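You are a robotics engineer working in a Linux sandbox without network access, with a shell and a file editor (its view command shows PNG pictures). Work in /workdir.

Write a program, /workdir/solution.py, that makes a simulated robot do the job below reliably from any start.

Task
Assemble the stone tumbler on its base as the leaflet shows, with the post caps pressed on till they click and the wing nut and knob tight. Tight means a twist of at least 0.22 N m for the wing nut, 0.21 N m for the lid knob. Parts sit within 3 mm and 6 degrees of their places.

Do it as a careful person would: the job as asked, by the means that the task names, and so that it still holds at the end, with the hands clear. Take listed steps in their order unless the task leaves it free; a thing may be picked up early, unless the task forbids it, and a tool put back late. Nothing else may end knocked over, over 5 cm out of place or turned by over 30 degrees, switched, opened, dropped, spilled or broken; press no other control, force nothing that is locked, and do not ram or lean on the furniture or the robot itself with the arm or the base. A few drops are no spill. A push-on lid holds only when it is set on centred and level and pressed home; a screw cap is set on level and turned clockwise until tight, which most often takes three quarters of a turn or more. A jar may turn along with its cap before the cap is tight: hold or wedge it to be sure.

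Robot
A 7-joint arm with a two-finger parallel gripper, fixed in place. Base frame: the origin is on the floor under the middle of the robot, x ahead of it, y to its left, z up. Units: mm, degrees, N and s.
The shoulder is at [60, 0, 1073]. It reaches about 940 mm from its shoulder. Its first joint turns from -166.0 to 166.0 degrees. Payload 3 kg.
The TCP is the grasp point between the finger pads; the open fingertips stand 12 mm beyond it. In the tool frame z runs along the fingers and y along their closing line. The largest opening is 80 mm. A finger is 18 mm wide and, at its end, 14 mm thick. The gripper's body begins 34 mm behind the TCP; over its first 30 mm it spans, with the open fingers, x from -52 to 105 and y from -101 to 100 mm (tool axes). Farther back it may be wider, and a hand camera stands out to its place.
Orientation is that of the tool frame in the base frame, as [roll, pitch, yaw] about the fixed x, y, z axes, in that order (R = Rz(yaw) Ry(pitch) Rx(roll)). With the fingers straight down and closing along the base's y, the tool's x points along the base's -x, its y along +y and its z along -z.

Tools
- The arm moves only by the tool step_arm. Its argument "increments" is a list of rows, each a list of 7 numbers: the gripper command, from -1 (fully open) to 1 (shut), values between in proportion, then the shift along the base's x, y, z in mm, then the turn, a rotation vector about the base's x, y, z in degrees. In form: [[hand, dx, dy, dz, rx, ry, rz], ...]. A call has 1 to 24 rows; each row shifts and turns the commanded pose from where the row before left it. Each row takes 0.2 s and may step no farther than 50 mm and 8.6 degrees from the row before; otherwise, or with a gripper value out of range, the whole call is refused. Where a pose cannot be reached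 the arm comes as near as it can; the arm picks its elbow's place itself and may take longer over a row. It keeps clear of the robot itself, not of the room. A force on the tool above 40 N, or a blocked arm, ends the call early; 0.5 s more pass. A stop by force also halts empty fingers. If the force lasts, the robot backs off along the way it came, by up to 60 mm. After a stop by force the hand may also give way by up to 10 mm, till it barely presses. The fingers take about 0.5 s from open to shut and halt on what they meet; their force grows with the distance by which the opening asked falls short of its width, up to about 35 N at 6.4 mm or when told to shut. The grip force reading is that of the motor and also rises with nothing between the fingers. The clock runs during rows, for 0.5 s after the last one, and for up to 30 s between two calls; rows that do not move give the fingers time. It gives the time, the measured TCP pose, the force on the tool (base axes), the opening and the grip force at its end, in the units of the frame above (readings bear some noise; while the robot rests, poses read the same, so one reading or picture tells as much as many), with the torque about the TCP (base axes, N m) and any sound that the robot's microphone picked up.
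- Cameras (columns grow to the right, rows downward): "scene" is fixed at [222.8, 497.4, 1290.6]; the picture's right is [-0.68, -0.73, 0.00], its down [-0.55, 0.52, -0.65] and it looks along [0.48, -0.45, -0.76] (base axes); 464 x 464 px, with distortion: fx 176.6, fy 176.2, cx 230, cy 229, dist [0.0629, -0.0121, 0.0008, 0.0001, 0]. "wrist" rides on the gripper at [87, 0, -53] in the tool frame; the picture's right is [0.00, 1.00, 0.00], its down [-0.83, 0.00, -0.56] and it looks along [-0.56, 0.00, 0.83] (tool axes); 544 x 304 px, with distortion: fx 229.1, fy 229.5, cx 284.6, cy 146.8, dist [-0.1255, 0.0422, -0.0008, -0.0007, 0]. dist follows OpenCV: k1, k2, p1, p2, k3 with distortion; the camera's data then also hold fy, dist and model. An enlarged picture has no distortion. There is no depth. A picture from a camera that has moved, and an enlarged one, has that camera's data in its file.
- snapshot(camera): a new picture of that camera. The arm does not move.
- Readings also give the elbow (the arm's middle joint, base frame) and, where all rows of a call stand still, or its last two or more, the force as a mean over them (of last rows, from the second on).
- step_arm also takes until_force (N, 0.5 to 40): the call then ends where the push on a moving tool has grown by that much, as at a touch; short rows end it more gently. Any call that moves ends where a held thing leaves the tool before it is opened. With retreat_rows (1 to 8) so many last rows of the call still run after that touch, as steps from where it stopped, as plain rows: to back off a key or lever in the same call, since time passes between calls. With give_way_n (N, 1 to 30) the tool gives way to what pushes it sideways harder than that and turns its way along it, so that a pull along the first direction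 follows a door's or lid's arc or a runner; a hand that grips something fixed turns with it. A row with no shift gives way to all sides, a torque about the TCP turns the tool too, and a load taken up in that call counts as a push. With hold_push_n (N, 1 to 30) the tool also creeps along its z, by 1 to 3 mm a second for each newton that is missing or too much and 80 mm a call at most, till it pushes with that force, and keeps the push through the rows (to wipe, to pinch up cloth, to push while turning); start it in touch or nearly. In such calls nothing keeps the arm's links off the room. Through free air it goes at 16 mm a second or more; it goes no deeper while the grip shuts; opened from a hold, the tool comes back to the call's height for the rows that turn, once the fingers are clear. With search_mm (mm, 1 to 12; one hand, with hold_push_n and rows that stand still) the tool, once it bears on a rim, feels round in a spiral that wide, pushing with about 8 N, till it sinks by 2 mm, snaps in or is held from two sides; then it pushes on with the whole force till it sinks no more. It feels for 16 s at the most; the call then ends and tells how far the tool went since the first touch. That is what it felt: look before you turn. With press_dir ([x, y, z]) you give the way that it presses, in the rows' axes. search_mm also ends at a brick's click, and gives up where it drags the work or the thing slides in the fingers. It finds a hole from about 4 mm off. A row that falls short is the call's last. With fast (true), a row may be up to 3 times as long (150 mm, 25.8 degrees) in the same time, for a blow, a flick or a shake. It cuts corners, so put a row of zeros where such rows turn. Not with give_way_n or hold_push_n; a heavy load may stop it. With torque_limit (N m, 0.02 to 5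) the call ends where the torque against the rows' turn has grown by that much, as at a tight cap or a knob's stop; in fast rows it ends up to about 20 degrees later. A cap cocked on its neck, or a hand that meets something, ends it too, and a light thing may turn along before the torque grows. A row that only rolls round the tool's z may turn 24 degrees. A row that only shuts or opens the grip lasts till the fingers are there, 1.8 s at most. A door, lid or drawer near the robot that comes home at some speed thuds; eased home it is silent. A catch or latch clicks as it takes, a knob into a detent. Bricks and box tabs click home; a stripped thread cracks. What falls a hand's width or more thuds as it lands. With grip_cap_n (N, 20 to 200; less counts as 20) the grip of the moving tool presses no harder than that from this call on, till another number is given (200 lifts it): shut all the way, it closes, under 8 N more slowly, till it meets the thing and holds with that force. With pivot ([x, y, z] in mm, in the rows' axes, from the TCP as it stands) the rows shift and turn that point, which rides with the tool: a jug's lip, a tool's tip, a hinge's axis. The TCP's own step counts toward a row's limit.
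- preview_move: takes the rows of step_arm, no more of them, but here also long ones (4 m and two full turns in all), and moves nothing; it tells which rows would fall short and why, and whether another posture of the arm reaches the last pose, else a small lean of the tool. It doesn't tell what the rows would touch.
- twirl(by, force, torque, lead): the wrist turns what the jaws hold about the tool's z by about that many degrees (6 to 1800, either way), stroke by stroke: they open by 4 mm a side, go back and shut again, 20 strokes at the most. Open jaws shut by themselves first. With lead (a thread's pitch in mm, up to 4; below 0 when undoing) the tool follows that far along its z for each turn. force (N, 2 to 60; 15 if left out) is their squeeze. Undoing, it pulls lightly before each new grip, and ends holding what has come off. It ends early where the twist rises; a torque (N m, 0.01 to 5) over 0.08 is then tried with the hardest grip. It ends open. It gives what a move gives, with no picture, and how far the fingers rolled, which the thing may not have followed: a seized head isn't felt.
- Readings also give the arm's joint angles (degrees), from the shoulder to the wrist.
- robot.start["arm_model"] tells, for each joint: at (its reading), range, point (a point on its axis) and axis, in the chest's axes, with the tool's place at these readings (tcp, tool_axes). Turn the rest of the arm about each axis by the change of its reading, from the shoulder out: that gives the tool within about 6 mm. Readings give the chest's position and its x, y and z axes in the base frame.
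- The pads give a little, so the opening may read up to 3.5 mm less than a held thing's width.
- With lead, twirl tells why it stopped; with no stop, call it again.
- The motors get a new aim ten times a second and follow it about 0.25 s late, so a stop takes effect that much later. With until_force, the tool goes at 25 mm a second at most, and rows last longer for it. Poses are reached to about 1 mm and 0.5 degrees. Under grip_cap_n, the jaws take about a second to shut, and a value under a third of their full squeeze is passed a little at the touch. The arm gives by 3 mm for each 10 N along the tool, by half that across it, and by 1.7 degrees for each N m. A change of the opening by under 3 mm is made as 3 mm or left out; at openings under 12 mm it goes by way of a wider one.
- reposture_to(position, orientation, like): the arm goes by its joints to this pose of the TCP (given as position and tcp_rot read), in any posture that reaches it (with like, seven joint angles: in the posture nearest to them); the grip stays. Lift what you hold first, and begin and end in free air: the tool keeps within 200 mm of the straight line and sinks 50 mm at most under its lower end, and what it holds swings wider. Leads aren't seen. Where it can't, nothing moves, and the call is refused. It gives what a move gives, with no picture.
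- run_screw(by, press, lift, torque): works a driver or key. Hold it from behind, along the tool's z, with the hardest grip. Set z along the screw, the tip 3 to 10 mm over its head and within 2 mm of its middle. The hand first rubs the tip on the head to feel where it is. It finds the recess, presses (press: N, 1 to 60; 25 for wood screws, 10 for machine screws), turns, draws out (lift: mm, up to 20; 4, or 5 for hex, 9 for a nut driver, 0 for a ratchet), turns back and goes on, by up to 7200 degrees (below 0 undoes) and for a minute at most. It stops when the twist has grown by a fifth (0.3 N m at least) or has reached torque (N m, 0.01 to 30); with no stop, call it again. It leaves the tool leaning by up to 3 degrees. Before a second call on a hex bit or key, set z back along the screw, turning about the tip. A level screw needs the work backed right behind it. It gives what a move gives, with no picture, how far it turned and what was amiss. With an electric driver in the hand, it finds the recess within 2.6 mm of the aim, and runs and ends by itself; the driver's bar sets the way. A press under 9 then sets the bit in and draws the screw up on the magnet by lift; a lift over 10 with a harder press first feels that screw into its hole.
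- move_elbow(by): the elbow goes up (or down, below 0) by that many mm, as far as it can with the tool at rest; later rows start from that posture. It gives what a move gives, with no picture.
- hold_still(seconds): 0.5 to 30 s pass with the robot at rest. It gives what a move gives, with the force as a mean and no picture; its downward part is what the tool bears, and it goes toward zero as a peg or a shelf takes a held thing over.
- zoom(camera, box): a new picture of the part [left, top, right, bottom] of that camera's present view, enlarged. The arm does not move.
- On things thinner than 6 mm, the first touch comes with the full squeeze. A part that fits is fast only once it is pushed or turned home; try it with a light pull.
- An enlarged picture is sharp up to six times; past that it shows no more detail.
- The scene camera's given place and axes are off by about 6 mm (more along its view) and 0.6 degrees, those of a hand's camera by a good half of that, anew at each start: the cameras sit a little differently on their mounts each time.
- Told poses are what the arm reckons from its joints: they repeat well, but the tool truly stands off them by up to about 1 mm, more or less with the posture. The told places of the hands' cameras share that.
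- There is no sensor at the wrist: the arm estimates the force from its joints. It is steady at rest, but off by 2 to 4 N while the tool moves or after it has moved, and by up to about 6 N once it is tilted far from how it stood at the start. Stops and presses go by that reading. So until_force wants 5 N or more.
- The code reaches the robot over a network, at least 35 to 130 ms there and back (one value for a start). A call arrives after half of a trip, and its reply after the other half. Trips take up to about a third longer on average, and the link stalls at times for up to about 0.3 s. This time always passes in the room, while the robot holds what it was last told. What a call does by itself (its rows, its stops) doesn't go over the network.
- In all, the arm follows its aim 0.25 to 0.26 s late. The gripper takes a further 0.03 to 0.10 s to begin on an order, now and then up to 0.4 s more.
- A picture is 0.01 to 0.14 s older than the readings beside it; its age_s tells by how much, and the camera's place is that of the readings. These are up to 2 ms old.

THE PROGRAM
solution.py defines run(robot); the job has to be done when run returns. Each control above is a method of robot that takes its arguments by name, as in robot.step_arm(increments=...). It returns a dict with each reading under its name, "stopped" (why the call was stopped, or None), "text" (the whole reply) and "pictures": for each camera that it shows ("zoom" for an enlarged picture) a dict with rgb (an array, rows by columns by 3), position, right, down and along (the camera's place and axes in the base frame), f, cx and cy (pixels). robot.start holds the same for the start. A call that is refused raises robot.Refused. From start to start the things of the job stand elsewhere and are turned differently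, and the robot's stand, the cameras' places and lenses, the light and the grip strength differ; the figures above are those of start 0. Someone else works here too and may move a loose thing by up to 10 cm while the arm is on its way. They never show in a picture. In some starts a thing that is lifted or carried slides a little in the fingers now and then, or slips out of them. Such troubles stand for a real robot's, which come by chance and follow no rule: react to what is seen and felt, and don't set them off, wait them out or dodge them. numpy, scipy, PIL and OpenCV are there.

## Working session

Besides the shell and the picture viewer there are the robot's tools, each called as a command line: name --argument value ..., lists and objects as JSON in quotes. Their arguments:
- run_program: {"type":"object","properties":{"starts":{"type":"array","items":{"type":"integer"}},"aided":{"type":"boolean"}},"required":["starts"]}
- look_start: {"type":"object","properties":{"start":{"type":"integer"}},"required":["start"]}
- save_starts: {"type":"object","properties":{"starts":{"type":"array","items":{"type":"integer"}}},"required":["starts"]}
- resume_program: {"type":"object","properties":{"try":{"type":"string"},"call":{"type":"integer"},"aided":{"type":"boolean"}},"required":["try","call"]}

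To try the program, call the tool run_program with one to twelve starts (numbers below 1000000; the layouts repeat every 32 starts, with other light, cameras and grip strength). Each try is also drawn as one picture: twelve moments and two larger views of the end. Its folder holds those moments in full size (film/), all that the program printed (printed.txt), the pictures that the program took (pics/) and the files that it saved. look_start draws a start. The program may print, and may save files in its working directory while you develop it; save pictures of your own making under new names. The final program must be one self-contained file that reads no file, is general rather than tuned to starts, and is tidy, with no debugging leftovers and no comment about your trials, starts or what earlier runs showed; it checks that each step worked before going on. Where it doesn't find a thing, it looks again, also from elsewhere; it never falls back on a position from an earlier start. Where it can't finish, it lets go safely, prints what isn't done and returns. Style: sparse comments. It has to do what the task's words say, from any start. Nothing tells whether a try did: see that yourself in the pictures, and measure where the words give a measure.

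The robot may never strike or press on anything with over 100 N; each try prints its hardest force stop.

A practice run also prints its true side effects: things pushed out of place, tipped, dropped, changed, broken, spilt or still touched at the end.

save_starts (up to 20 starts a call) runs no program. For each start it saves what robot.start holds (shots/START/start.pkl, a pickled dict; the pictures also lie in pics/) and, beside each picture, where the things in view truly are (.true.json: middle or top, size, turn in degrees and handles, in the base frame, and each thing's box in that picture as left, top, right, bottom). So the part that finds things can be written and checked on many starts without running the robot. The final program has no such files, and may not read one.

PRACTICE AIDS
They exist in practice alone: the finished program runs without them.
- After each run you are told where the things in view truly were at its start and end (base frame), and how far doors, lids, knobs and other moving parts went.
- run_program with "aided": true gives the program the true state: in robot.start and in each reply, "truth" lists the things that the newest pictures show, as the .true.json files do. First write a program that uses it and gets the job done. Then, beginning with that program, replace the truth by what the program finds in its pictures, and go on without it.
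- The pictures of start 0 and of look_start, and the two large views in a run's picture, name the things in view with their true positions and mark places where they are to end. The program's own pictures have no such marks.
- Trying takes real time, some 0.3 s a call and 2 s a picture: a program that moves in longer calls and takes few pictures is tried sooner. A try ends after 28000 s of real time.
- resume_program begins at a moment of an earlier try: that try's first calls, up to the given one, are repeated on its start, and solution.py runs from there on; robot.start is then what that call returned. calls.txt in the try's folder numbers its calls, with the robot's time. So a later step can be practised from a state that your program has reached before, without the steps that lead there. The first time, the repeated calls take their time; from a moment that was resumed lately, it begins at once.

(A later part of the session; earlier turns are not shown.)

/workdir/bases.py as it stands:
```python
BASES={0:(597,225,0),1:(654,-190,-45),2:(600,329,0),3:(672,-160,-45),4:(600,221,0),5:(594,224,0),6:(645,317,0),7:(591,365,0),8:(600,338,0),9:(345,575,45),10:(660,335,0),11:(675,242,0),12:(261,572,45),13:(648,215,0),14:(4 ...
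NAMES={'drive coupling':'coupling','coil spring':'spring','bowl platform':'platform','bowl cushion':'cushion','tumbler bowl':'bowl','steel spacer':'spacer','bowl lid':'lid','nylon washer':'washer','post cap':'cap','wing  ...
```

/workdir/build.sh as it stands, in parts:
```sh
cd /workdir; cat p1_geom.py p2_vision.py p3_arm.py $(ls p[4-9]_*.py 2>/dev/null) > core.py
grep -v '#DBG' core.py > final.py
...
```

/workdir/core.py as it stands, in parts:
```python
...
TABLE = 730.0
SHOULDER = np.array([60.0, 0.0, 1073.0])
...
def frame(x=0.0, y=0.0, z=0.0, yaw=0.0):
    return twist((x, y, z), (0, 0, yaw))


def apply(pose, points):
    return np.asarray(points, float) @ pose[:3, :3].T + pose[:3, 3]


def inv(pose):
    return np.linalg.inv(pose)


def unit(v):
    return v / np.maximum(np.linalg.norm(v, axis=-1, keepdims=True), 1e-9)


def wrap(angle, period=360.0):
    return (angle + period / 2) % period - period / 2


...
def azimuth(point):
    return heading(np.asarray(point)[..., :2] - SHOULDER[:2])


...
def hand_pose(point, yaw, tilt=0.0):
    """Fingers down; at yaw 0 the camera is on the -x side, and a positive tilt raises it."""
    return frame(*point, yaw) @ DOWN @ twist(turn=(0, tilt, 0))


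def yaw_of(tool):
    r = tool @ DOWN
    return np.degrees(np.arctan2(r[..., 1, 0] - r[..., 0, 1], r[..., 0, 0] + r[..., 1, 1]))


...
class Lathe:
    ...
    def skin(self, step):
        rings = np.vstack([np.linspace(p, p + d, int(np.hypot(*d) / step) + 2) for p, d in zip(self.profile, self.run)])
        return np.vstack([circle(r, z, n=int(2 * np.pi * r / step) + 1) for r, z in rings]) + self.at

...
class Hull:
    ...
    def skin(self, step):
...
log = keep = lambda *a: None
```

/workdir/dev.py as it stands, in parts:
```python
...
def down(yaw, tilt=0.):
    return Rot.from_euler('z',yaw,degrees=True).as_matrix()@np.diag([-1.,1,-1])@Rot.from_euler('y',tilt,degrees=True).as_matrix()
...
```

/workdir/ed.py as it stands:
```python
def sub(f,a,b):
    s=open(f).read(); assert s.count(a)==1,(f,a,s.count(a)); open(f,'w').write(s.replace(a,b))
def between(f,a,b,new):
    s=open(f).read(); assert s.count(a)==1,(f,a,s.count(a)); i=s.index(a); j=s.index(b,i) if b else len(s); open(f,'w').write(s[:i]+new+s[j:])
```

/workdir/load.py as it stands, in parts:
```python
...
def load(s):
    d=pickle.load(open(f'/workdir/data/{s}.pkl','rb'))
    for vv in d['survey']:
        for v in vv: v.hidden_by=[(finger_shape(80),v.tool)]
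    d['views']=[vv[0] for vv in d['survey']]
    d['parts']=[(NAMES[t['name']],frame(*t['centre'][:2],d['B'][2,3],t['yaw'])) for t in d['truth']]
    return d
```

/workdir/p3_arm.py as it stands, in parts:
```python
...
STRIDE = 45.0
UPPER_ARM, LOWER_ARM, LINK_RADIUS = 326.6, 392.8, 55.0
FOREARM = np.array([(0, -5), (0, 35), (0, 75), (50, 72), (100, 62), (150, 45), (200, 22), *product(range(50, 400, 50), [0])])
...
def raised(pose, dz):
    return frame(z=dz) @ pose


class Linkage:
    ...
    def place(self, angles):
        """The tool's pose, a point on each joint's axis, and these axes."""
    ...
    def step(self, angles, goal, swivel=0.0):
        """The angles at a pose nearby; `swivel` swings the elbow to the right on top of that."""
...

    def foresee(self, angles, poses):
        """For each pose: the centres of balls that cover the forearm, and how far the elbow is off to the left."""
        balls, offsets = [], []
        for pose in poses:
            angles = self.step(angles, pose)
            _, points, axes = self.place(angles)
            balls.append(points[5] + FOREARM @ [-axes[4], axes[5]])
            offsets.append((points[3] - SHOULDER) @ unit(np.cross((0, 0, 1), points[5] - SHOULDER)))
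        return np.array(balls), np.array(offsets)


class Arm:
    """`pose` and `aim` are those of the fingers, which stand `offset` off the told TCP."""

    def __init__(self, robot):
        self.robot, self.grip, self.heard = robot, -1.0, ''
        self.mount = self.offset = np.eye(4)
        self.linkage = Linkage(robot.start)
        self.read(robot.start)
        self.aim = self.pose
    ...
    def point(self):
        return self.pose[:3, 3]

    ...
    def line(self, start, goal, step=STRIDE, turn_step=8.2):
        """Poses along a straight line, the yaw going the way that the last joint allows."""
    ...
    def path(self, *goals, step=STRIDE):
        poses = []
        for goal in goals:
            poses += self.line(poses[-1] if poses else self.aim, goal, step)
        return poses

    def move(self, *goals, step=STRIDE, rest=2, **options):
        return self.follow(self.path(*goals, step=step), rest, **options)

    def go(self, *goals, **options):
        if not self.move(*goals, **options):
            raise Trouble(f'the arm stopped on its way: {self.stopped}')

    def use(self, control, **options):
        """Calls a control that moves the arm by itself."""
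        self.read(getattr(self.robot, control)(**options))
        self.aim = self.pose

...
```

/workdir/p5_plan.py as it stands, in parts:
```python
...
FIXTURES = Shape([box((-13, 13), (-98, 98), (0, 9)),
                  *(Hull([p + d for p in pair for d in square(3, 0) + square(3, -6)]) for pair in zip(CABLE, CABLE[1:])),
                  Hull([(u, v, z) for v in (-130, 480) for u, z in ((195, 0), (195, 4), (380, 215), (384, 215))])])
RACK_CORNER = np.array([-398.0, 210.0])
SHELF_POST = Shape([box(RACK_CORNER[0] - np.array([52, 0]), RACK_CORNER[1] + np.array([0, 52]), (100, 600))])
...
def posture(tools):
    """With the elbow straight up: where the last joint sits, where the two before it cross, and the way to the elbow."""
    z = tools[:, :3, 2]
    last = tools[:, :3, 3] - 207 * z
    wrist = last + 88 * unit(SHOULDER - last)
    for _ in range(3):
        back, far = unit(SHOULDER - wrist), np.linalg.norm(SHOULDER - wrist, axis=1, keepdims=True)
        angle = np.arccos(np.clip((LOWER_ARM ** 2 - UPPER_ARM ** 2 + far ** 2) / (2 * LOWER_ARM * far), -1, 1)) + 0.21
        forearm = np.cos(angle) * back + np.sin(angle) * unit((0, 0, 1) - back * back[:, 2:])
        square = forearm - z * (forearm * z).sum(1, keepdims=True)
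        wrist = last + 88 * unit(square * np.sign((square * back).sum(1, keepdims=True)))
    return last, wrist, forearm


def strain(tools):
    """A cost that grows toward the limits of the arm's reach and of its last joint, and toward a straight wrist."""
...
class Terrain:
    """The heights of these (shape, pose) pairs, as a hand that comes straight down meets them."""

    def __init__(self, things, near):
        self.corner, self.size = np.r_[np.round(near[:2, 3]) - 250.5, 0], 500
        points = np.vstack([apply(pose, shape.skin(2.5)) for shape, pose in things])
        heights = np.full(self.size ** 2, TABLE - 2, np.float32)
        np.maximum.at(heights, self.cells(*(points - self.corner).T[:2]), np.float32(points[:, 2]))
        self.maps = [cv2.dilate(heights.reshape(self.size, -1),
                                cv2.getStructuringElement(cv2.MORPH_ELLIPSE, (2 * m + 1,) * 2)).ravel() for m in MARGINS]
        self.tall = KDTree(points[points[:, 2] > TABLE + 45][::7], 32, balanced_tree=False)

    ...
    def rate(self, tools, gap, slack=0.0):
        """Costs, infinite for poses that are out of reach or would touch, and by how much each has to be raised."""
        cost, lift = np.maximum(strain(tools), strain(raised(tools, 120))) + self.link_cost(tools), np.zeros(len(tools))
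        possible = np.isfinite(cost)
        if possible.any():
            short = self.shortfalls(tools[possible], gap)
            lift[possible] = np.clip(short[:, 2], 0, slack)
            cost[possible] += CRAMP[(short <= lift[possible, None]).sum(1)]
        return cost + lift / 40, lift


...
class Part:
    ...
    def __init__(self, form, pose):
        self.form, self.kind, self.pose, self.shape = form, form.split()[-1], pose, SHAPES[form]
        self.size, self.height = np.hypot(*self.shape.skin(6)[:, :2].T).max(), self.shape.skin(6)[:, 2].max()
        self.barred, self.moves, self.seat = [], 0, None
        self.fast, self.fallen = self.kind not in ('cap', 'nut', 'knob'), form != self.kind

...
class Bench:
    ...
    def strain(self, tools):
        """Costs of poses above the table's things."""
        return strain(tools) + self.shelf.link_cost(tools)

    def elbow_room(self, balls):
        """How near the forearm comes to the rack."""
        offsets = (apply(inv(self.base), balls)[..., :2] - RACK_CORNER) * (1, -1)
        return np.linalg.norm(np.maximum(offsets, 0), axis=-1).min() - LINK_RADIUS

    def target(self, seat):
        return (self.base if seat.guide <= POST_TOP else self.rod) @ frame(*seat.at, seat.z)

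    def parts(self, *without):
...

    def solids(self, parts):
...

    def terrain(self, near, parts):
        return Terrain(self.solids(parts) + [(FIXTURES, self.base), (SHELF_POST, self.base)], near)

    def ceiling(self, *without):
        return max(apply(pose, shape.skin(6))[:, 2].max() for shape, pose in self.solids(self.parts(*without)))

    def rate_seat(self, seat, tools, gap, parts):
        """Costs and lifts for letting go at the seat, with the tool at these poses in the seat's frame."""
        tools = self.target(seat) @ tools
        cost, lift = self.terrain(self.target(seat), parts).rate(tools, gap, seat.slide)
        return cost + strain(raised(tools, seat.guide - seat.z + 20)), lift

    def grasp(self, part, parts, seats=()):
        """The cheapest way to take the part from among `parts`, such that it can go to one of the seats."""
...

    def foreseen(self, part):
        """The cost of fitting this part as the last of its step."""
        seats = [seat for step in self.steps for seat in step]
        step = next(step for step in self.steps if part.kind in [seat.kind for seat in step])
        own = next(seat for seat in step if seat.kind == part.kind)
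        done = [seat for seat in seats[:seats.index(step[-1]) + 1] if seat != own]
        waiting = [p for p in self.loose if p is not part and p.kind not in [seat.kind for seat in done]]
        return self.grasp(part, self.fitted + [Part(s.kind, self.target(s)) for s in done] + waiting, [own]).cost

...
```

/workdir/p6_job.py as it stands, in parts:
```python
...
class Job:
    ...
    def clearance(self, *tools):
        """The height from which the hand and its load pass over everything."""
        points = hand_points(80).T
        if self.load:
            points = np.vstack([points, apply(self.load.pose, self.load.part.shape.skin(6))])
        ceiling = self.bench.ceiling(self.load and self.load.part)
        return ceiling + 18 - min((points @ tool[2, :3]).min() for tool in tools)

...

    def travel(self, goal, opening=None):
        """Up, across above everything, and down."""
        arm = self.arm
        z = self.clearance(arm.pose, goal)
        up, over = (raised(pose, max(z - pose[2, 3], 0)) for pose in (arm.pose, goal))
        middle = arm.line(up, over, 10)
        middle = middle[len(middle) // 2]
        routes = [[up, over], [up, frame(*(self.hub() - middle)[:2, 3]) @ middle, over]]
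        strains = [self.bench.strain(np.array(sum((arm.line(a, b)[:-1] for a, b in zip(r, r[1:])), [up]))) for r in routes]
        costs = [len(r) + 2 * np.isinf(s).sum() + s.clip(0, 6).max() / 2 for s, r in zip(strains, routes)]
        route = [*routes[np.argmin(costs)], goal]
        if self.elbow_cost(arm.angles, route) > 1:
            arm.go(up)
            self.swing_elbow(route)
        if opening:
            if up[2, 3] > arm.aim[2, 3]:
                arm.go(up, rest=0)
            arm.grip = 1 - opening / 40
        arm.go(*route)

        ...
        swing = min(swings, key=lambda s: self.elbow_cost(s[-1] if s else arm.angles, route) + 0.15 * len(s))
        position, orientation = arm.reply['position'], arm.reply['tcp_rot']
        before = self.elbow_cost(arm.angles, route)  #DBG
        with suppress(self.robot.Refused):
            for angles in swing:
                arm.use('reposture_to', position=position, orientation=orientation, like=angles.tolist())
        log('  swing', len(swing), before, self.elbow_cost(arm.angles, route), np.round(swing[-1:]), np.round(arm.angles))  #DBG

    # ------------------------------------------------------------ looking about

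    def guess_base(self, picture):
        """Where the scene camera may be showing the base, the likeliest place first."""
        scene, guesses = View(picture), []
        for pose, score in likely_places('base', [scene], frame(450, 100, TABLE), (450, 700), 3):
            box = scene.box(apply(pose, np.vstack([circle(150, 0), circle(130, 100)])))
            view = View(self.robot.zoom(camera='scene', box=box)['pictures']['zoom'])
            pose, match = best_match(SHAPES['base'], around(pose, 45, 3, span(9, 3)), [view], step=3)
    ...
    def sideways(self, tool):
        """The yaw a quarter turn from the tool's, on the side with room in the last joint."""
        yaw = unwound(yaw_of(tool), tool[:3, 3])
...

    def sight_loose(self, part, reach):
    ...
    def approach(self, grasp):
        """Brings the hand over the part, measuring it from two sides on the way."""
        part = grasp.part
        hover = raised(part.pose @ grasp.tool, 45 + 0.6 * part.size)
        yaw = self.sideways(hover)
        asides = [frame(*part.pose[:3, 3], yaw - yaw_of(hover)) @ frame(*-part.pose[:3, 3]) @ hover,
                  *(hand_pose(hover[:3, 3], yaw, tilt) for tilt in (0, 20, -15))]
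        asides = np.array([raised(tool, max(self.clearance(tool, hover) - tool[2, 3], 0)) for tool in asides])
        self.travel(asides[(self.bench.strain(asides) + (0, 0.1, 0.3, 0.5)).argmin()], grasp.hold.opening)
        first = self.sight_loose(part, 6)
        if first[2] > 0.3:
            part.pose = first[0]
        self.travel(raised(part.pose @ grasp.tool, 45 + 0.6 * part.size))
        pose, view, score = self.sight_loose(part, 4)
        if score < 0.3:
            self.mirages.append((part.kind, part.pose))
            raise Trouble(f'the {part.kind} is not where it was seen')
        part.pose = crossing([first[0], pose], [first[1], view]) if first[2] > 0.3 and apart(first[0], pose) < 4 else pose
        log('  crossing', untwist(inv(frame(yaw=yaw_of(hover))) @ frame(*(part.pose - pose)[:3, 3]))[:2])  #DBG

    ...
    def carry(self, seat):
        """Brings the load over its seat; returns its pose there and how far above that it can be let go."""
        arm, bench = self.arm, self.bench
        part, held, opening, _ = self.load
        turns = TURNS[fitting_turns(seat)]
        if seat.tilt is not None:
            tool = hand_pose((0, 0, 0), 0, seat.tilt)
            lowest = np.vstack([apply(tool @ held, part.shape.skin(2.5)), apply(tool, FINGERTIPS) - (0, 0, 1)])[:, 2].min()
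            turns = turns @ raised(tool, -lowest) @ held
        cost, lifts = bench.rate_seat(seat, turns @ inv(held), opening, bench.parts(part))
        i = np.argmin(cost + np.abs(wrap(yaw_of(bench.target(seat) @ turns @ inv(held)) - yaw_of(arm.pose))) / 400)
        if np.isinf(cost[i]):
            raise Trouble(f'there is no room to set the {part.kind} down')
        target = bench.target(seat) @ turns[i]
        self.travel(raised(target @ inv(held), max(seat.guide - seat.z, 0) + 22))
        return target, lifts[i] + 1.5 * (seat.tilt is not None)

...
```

```bash
cd /workdir && grep -n "def crossing" -A14 p*.py | cut -c1-150; python3 - <<'E'
from ed import *
between('p3_arm.py','''    def foresee''','''class Arm:''','''    def foresee(self, angles, poses):
        """The angles at each pose, the centres of balls that cover wrist and forearm, and the elbow's last offset to the left."""
        track, balls = [], []
        for pose in poses:
            angles = self.step(angles, pose)
            tool, points, axes = self.place(angles)
            track.append(angles)
            balls += [(apply(tool, (0, 0, -FLANGE)) + points[5]) / 2, *(points[5] + FOREARM @ [-axes[4], axes[5]])]
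        return np.array(track), np.array(balls), (points[3] - SHOULDER) @ unit(np.cross((0, 0, 1), points[5] - SHOULDER))


''')
sub('p3_arm.py','UPPER_ARM, LOWER_ARM, LINK_RADIUS = 326.6, 392.8, 55.0','UPPER_ARM, LOWER_ARM, FLANGE, LINK_RADIUS = 326.6, 392.8, 207.0, 55.0')
sub('p5_plan.py','- 207 * z','- FLANGE * z')
between('p5_plan.py','''    def elbow_room''','''    def target''','''    def room(self):
        """A function that tells how near some balls of the arm come to the tall parts or, with 15 mm to spare, the rack."""
        points = np.vstack([apply(pose, shape.skin(6)) for shape, pose in self.solids(self.parts())])
        tall = KDTree(points[points[:, 2] > TABLE + 70], 32, balanced_tree=False)

        def nearest(balls):
            offsets = (apply(inv(self.base), balls)[:, :2] - RACK_CORNER) * (1, -1)
            rack = np.linalg.norm(np.maximum(offsets, 0), axis=1).min() - 15
            return min(rack, tall.query(balls, distance_upper_bound=100)[0].min()) - LINK_RADIUS

        return nearest

''')
sub('p5_plan.py','''    def __init__(self, things, near):
        self.corner, self.size = np.r_[np.round(near[:2, 3]) - 250.5, 0], 500
''','''    def __init__(self, things, near, rise=0.0):
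        self.corner, self.size, self.rise = np.r_[np.round(near[:2, 3]) - 250.5, 0], 500, rise
''')
sub('p5_plan.py','strain(raised(tools, 120))','strain(raised(tools, self.rise))')
between('p5_plan.py','''    def terrain(self''','''    def rate_seat''','''    def terrain(self, near, parts):
        return Terrain(self.solids(parts) + [(FIXTURES, self.base), (SHELF_POST, self.base)], near,
                       self.ceiling(parts) + 22 - near[2, 3])

    def ceiling(self, parts):
        return max(apply(pose, shape.skin(6))[:, 2].max() for shape, pose in self.solids(parts))

''')
sub('p6_job.py','self.bench.ceiling(self.load and self.load.part)','self.bench.ceiling(self.bench.parts(self.load and self.load.part))')
between('p6_job.py','''    def travel''','''    # ------------------------------------------------------------ looking about''','''    def route(self, goal):
        """Up, across above everything, and down."""
        arm = self.arm
        z = self.clearance(arm.pose, goal)
        up, over = (raised(pose, max(z - pose[2, 3], 0)) for pose in (arm.pose, goal))
        middle = arm.line(up, over, 10)
        middle = middle[len(middle) // 2]
        routes = [[up, over], [up, frame(*(self.hub() - middle)[:2, 3]) @ middle, over]]
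        strains = [self.bench.strain(np.array(sum((arm.line(a, b)[:-1] for a, b in zip(r, r[1:])), [up]))) for r in routes]
        costs = [len(r) + 2 * np.isinf(s).sum() + s.clip(0, 6).max() / 2 for s, r in zip(strains, routes)]
        return [*routes[np.argmin(costs)], goal]

    def travel(self, goal, opening=None, down=0.0):
        """Goes to the goal, in a posture that also allows going `down` from there."""
        arm = self.arm
        if abs(arm.angles[2]) > 105:
            self.unwind()
        route, ahead, room = self.route(goal), [raised(goal, -down)], self.bench.room()
        if opening:
            if route[0][2, 3] > arm.point[2]:
                arm.go(route[0], rest=0)
            arm.grip = 1 - opening / 40
        for rest in (len(route) - 1, 1):
            if self.posture_cost(arm.angles, arm.path(*route, *ahead), room) > 1:
                arm.go(*route[:-rest])
                route = route[-rest:]
                self.swing_elbow(arm.path(*route, *ahead), room)
        arm.go(*route)

    def posture_cost(self, angles, poses, room):
        """Above 1 if, along these poses, the arm would pass close to something, near a joint's limit or get twisted."""
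        track, balls, aside = self.arm.linkage.foresee(angles, poses)
        spare = np.abs(track[:, None] - self.arm.linkage.limits).min()
        return ((max(30 - room(balls), 0) / 12) ** 2 + (max(7 - spare, 0) / 4) ** 2
                + max(aside / 65, aside / -140) ** 2 + (np.abs(track[:, 2]).max() / 80) ** 4)

    def swing_elbow(self, poses, room):
        """Puts the elbow where it suits these poses best, in steps that leave the hand nearly at rest."""
        arm, swings = self.arm, [[]]
        for way in (8, -8):
            steps = list(accumulate([way] * 16, lambda angles, by: arm.linkage.step(angles, arm.pose, by), initial=arm.angles))
            swings += [steps[4:n:4] + [steps[n]] for n in range(2, 17, 2)]
        swing = min(swings, key=lambda s: self.posture_cost(s[-1] if s else arm.angles, poses, room) + 0.15 * len(s))
        position, orientation = arm.reply['position'], arm.reply['tcp_rot']
        before = self.posture_cost(arm.angles, poses, room)  #DBG
        with suppress(self.robot.Refused):
            for angles in swing:
                arm.use('reposture_to', position=position, orientation=orientation, like=angles.tolist())
        log('  swing', len(swing), before, self.posture_cost(arm.angles, poses, room), np.round(swing[-1:]), np.round(arm.angles))  #DBG

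    def unwind(self):
        """Turns a shoulder that has flipped over the right way round again."""
        hub = self.hub()
        az = float(azimuth(hub[:3, 3]))
        self.arm.move(*self.route(hub))
        log('  swing unwind', self.arm.angles)  #DBG
        with suppress(self.robot.Refused):
            self.arm.use('reposture_to', position=hub[:3, 3].tolist(), orientation=[180, 0, float(wrap(az + 225))],
                         like=[az, 0, 0, 130, 0, 50, -45])

''')
between('p6_job.py','''        hover = raised(part.pose @ grasp.tool, 45 + 0.6 * part.size)''','''        pose, view, score = self.sight_loose(part, 4)''','''        height = 45 + 0.6 * part.size
        hover = raised(part.pose @ grasp.tool, height)
        yaw = self.sideways(hover)
        asides = [*(frame(*part.pose[:3, 3], share * wrap(yaw - yaw_of(hover))) @ frame(*-part.pose[:3, 3]) @ hover
                    for share in (1, 0.5, 0)), *(hand_pose(hover[:3, 3], yaw, tilt) for tilt in (0, 20, -15))]
        asides = np.array([raised(tool, max(self.clearance(tool, hover) - tool[2, 3], 0)) for tool in asides])
        self.travel(asides[(self.bench.strain(asides) + (0, 2, 6, 0.1, 0.3, 0.5)).argmin()], grasp.hold.opening)
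        first = self.sight_loose(part, 6)
        if first[2] > 0.3:
            part.pose = first[0]
        self.travel(raised(part.pose @ grasp.tool, height), down=height)
''')
sub('p6_job.py','''        self.travel(raised(target @ inv(held), max(seat.guide - seat.z, 0) + 22))
''','''        height = max(seat.guide - seat.z, 0) + 22
        self.travel(raised(target @ inv(held), height), down=height - lifts[i])
''')
E
sh build.sh; time python3 t10.py
```

```text
p4_find.py:135:def crossing(poses, views):
p4_find.py-136-    """The last pose, shifted to where the views' bearings on the thing cross."""
p4_find.py-137-    across = np.array([unit((pose[:2, 3] - view.eye[:2])[::-1] * (1, -1)) for pose, view in zip(poses, views)])
p4_find.py-138-    misses = [line @ (pose - poses[-1])[:2, 3] for line, pose in zip(across, poses)]
p4_find.py-139-    return frame(*np.linalg.solve(across.T @ across + 0.02 * np.eye(2), across.T @ misses)) @ poses[-1]
p4_find.py-140-
p4_find.py-141-
p4_find.py-142-def sight_fingers(view):
p4_find.py-143-    """The fingers' true place in the frame of the told tool pose."""
p4_find.py-144-    shape = pad_lines(view.gap)
p4_find.py-145-    poses = around(view.tool, 2.4, 0.4, lifts=span(3.2, 0.4))
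p4_find.py-146-    fit = Fit(shape, best_match(shape, poses, [view], step=0.4)[0], [view], (2, 2, 2, 0, 0, 0), reach=0.5)
p4_find.py-147-    return (inv(view.tool) @ fit.pose)[:3, 3]
p4_find.py-148-
p4_find.py-149-
0 13s 
1 12s 
3 12s MOVE bowl[ 70. 217.]r833 c5->[-146.  379.]
5 11s 
6 10s 
9 11s MOVE cushion[147.  55.]r800 c2->[-133. -188.]
11 11s MOVE bowl[ 71. 208.]r857 c8->[ 44. 269.]
14 12s MOVE knob[-207. -343.]r233 c3->[  -4. -320.]
15 11s MOVE bowl[ 78. 200.]r787 c3->[-66. 399.]
real	1m45.732s
user	3m18.213s
sys	0m5.024s
```

```bash
cd /workdir; ls; cat build.sh; wc -l p*.py final.py; cat solution.py; cat devrun.py
```

```text
__pycache__
bak1
bases.py
build.sh
collect.py
core.py
data
dbg.py
dev.py
devrun.py
ed.py
exp.py
final.py
ik.py
lay.py
load.py
m1.py
m2.py
m3.py
m4.py
m5.py
m6.py
meas.py
mont.py
ov.py
p1_geom.py
p2_vision.py
p3_arm.py
p4_find.py
p5_plan.py
p6_job.py
pics
rep.py
res.py
runs
shots
solution.py
start0
t1.py
t10.py
t11.py
t12.py
t13.py
t14.py
t15.py
t2.py
t20.py
t21.py
t22.py
t23.py
t24.py
t25.py
t26.py
t3.py
t4.py
t5.py
t6.py
t7.py
t8.py
t9.py
v.png
v1.png
cd /workdir; cat p1_geom.py p2_vision.py p3_arm.py $(ls p[4-9]_*.py 2>/dev/null) > core.py
grep -v '#DBG' core.py > final.py
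echo 'log = keep = lambda *a: None' >> core.py
   300 p1_geom.py
   184 p2_vision.py
   172 p3_arm.py
   177 p4_find.py
   379 p5_plan.py
   618 p6_job.py
  1799 final.py
  3629 total
import sys; sys.path.insert(0,'/workdir')
from exp import run
import core, pickle, time, copy, traceback
from dbg import *
TRACE=[]; KEPT=[]; LAST={}; TIME={}; SH=dict(SHAPES,rod=ROD_TIP)
def fmt(x):
    if isinstance(x,(float,np.floating)): return f'{x:.2f}'
    if isinstance(x,core.Seat): return f'{x.kind}@{np.round(x.at)}'+('' if x.guide else ' TABLE')
    return str(x)
F=[None]
def log(*a): F[0].write(' '.join(map(fmt,a))+'\n'); F[0].flush()
KIND={id(s):k for k,s in SHAPES.items()}
def keep(tag,kind,pose,view,blockers):
    v=copy.copy(view); v.__dict__.pop('tones',None); v.__dict__.pop('clear',None); v.hidden_by=[]
    KEPT.append(dict(tag=tag,kind=kind,pose=pose,view=v,gap=LAST['gap'],blockers=[(KIND.get(id(s)),p) for s,p in blockers],truth=LAST.get('truth')))
    log('   #',len(KEPT)-1,[(t['centre'],t.get('tilt')) for t in LAST.get('truth') or [] if NAMES.get(t['name'])==kind and np.hypot(*(t['centre'][:2]-pose[:2,3]))<20] or '')
    cv2.imwrite(f'd{len(KEPT)-1:03d}_{tag}_{kind}.jpg',draw(view,[(SH[kind],pose)],blockers)[...,::-1])
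from bases import NAMES
class Spy:
    def __init__(s,r): s._r=r; s.start=r.start; s.Refused=r.Refused; s.n=0
    def __getattr__(s,k):
        def f(**kw):
            t0=time.time(); r=getattr(s._r,k)(**kw); s.n+=1; T=TIME.setdefault(k,[0,0]); T[0]+=1; T[1]+=round(time.time()-t0,1)
            if 'finger_gap' in r: LAST['gap']=r['finger_gap']
            if 'joint angles' in r: TRACE.append((s.n,k,r['t'],r['joint angles'],r['position']))
            if r.get('pictures'): LAST['truth']=r.get('truth')
            if r.get('stopped') and 'as was asked' not in r['stopped'] or r.get('heard') or any(x.startswith('out of reach') for x in r): log('   !',s.n,k,r.get('stopped'),r.get('heard',''),r.get('position'),r.get('joint angles'),[x for x in r if x.startswith('out of')])
            return r
        return f
def run(robot,main=None):
    F[0]=open('log.txt','w'); core.log=log; core.keep=keep; KEPT.clear(); TRACE.clear(); t=time.time()
    core.print=lambda *a:(log('PRINT',*a),print(*a) if not str(a[0]).startswith('cal') else 0)
    try: (main or core.run)(Spy(robot))
    except Exception: log(traceback.format_exc()); print(traceback.format_exc()[-600:])
    finally: pickle.dump(TRACE,open('trace.pkl','wb')); pickle.dump(KEPT,open('kept.pkl','wb')); log('real',round(time.time()-t),TIME); TIME.clear()
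```

```bash
cd /workdir; cat rep.py; cat ed.py
```

```text
import sys,re,glob,pickle
from core import *
d=sorted(glob.glob(f'runs/{sys.argv[1]}*'))[-1]; L=open(d+'/log.txt').read().split('\n')
print(' | '.join(re.sub(r'GRASP (\S+) (\S+) tilt (\d+)\S* \S+@(\[.*\])( TABLE)? (\d+).*',lambda m:f"{m[1]} c{float(m[2]):.0f} t{m[3]}{'->T' if m[5] else ''} @{m[6]}",l) for l in L if l.startswith('GRASP')))
bad=[f'{i}:{l[:150]}' for i,l in enumerate(L) if ('   !' in l and 'snap' not in l and 'torque asked' not in l) or l.startswith(('PRINT','Trace','real')) or 'search' in l]
print('\n'.join(bad[:25])); print('snaps',sum('   !' in l and 'snap' in l for l in L),'swings',[' '.join(l.split()[1:4]) for l in L if l.startswith('  swing')])
print('nut',[l.split()[1] for l in L if l.startswith('  nut')]); T=[l for l in L if l.startswith('    turn')]; print('\n'.join(T[-6:]))
print('slid',[l.split()[1] for l in L if l.startswith('  slid')]); print('seated',[l.split()[-1] for l in L if l.startswith('  seated')])
print('touch',[' '.join(l.split()[1:2]) for l in L if l.startswith('  touch')]); print([l for l in L if 'twirl' in l and '!' not in l])
def sub(f,a,b):
    s=open(f).read(); assert s.count(a)==1,(f,a,s.count(a)); open(f,'w').write(s.replace(a,b))
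def between(f,a,b,new):
    s=open(f).read(); assert s.count(a)==1,(f,a,s.count(a)); i=s.index(a); j=s.index(b,i) if b else len(s); open(f,'w').write(s[:i]+new+s[j:])
```

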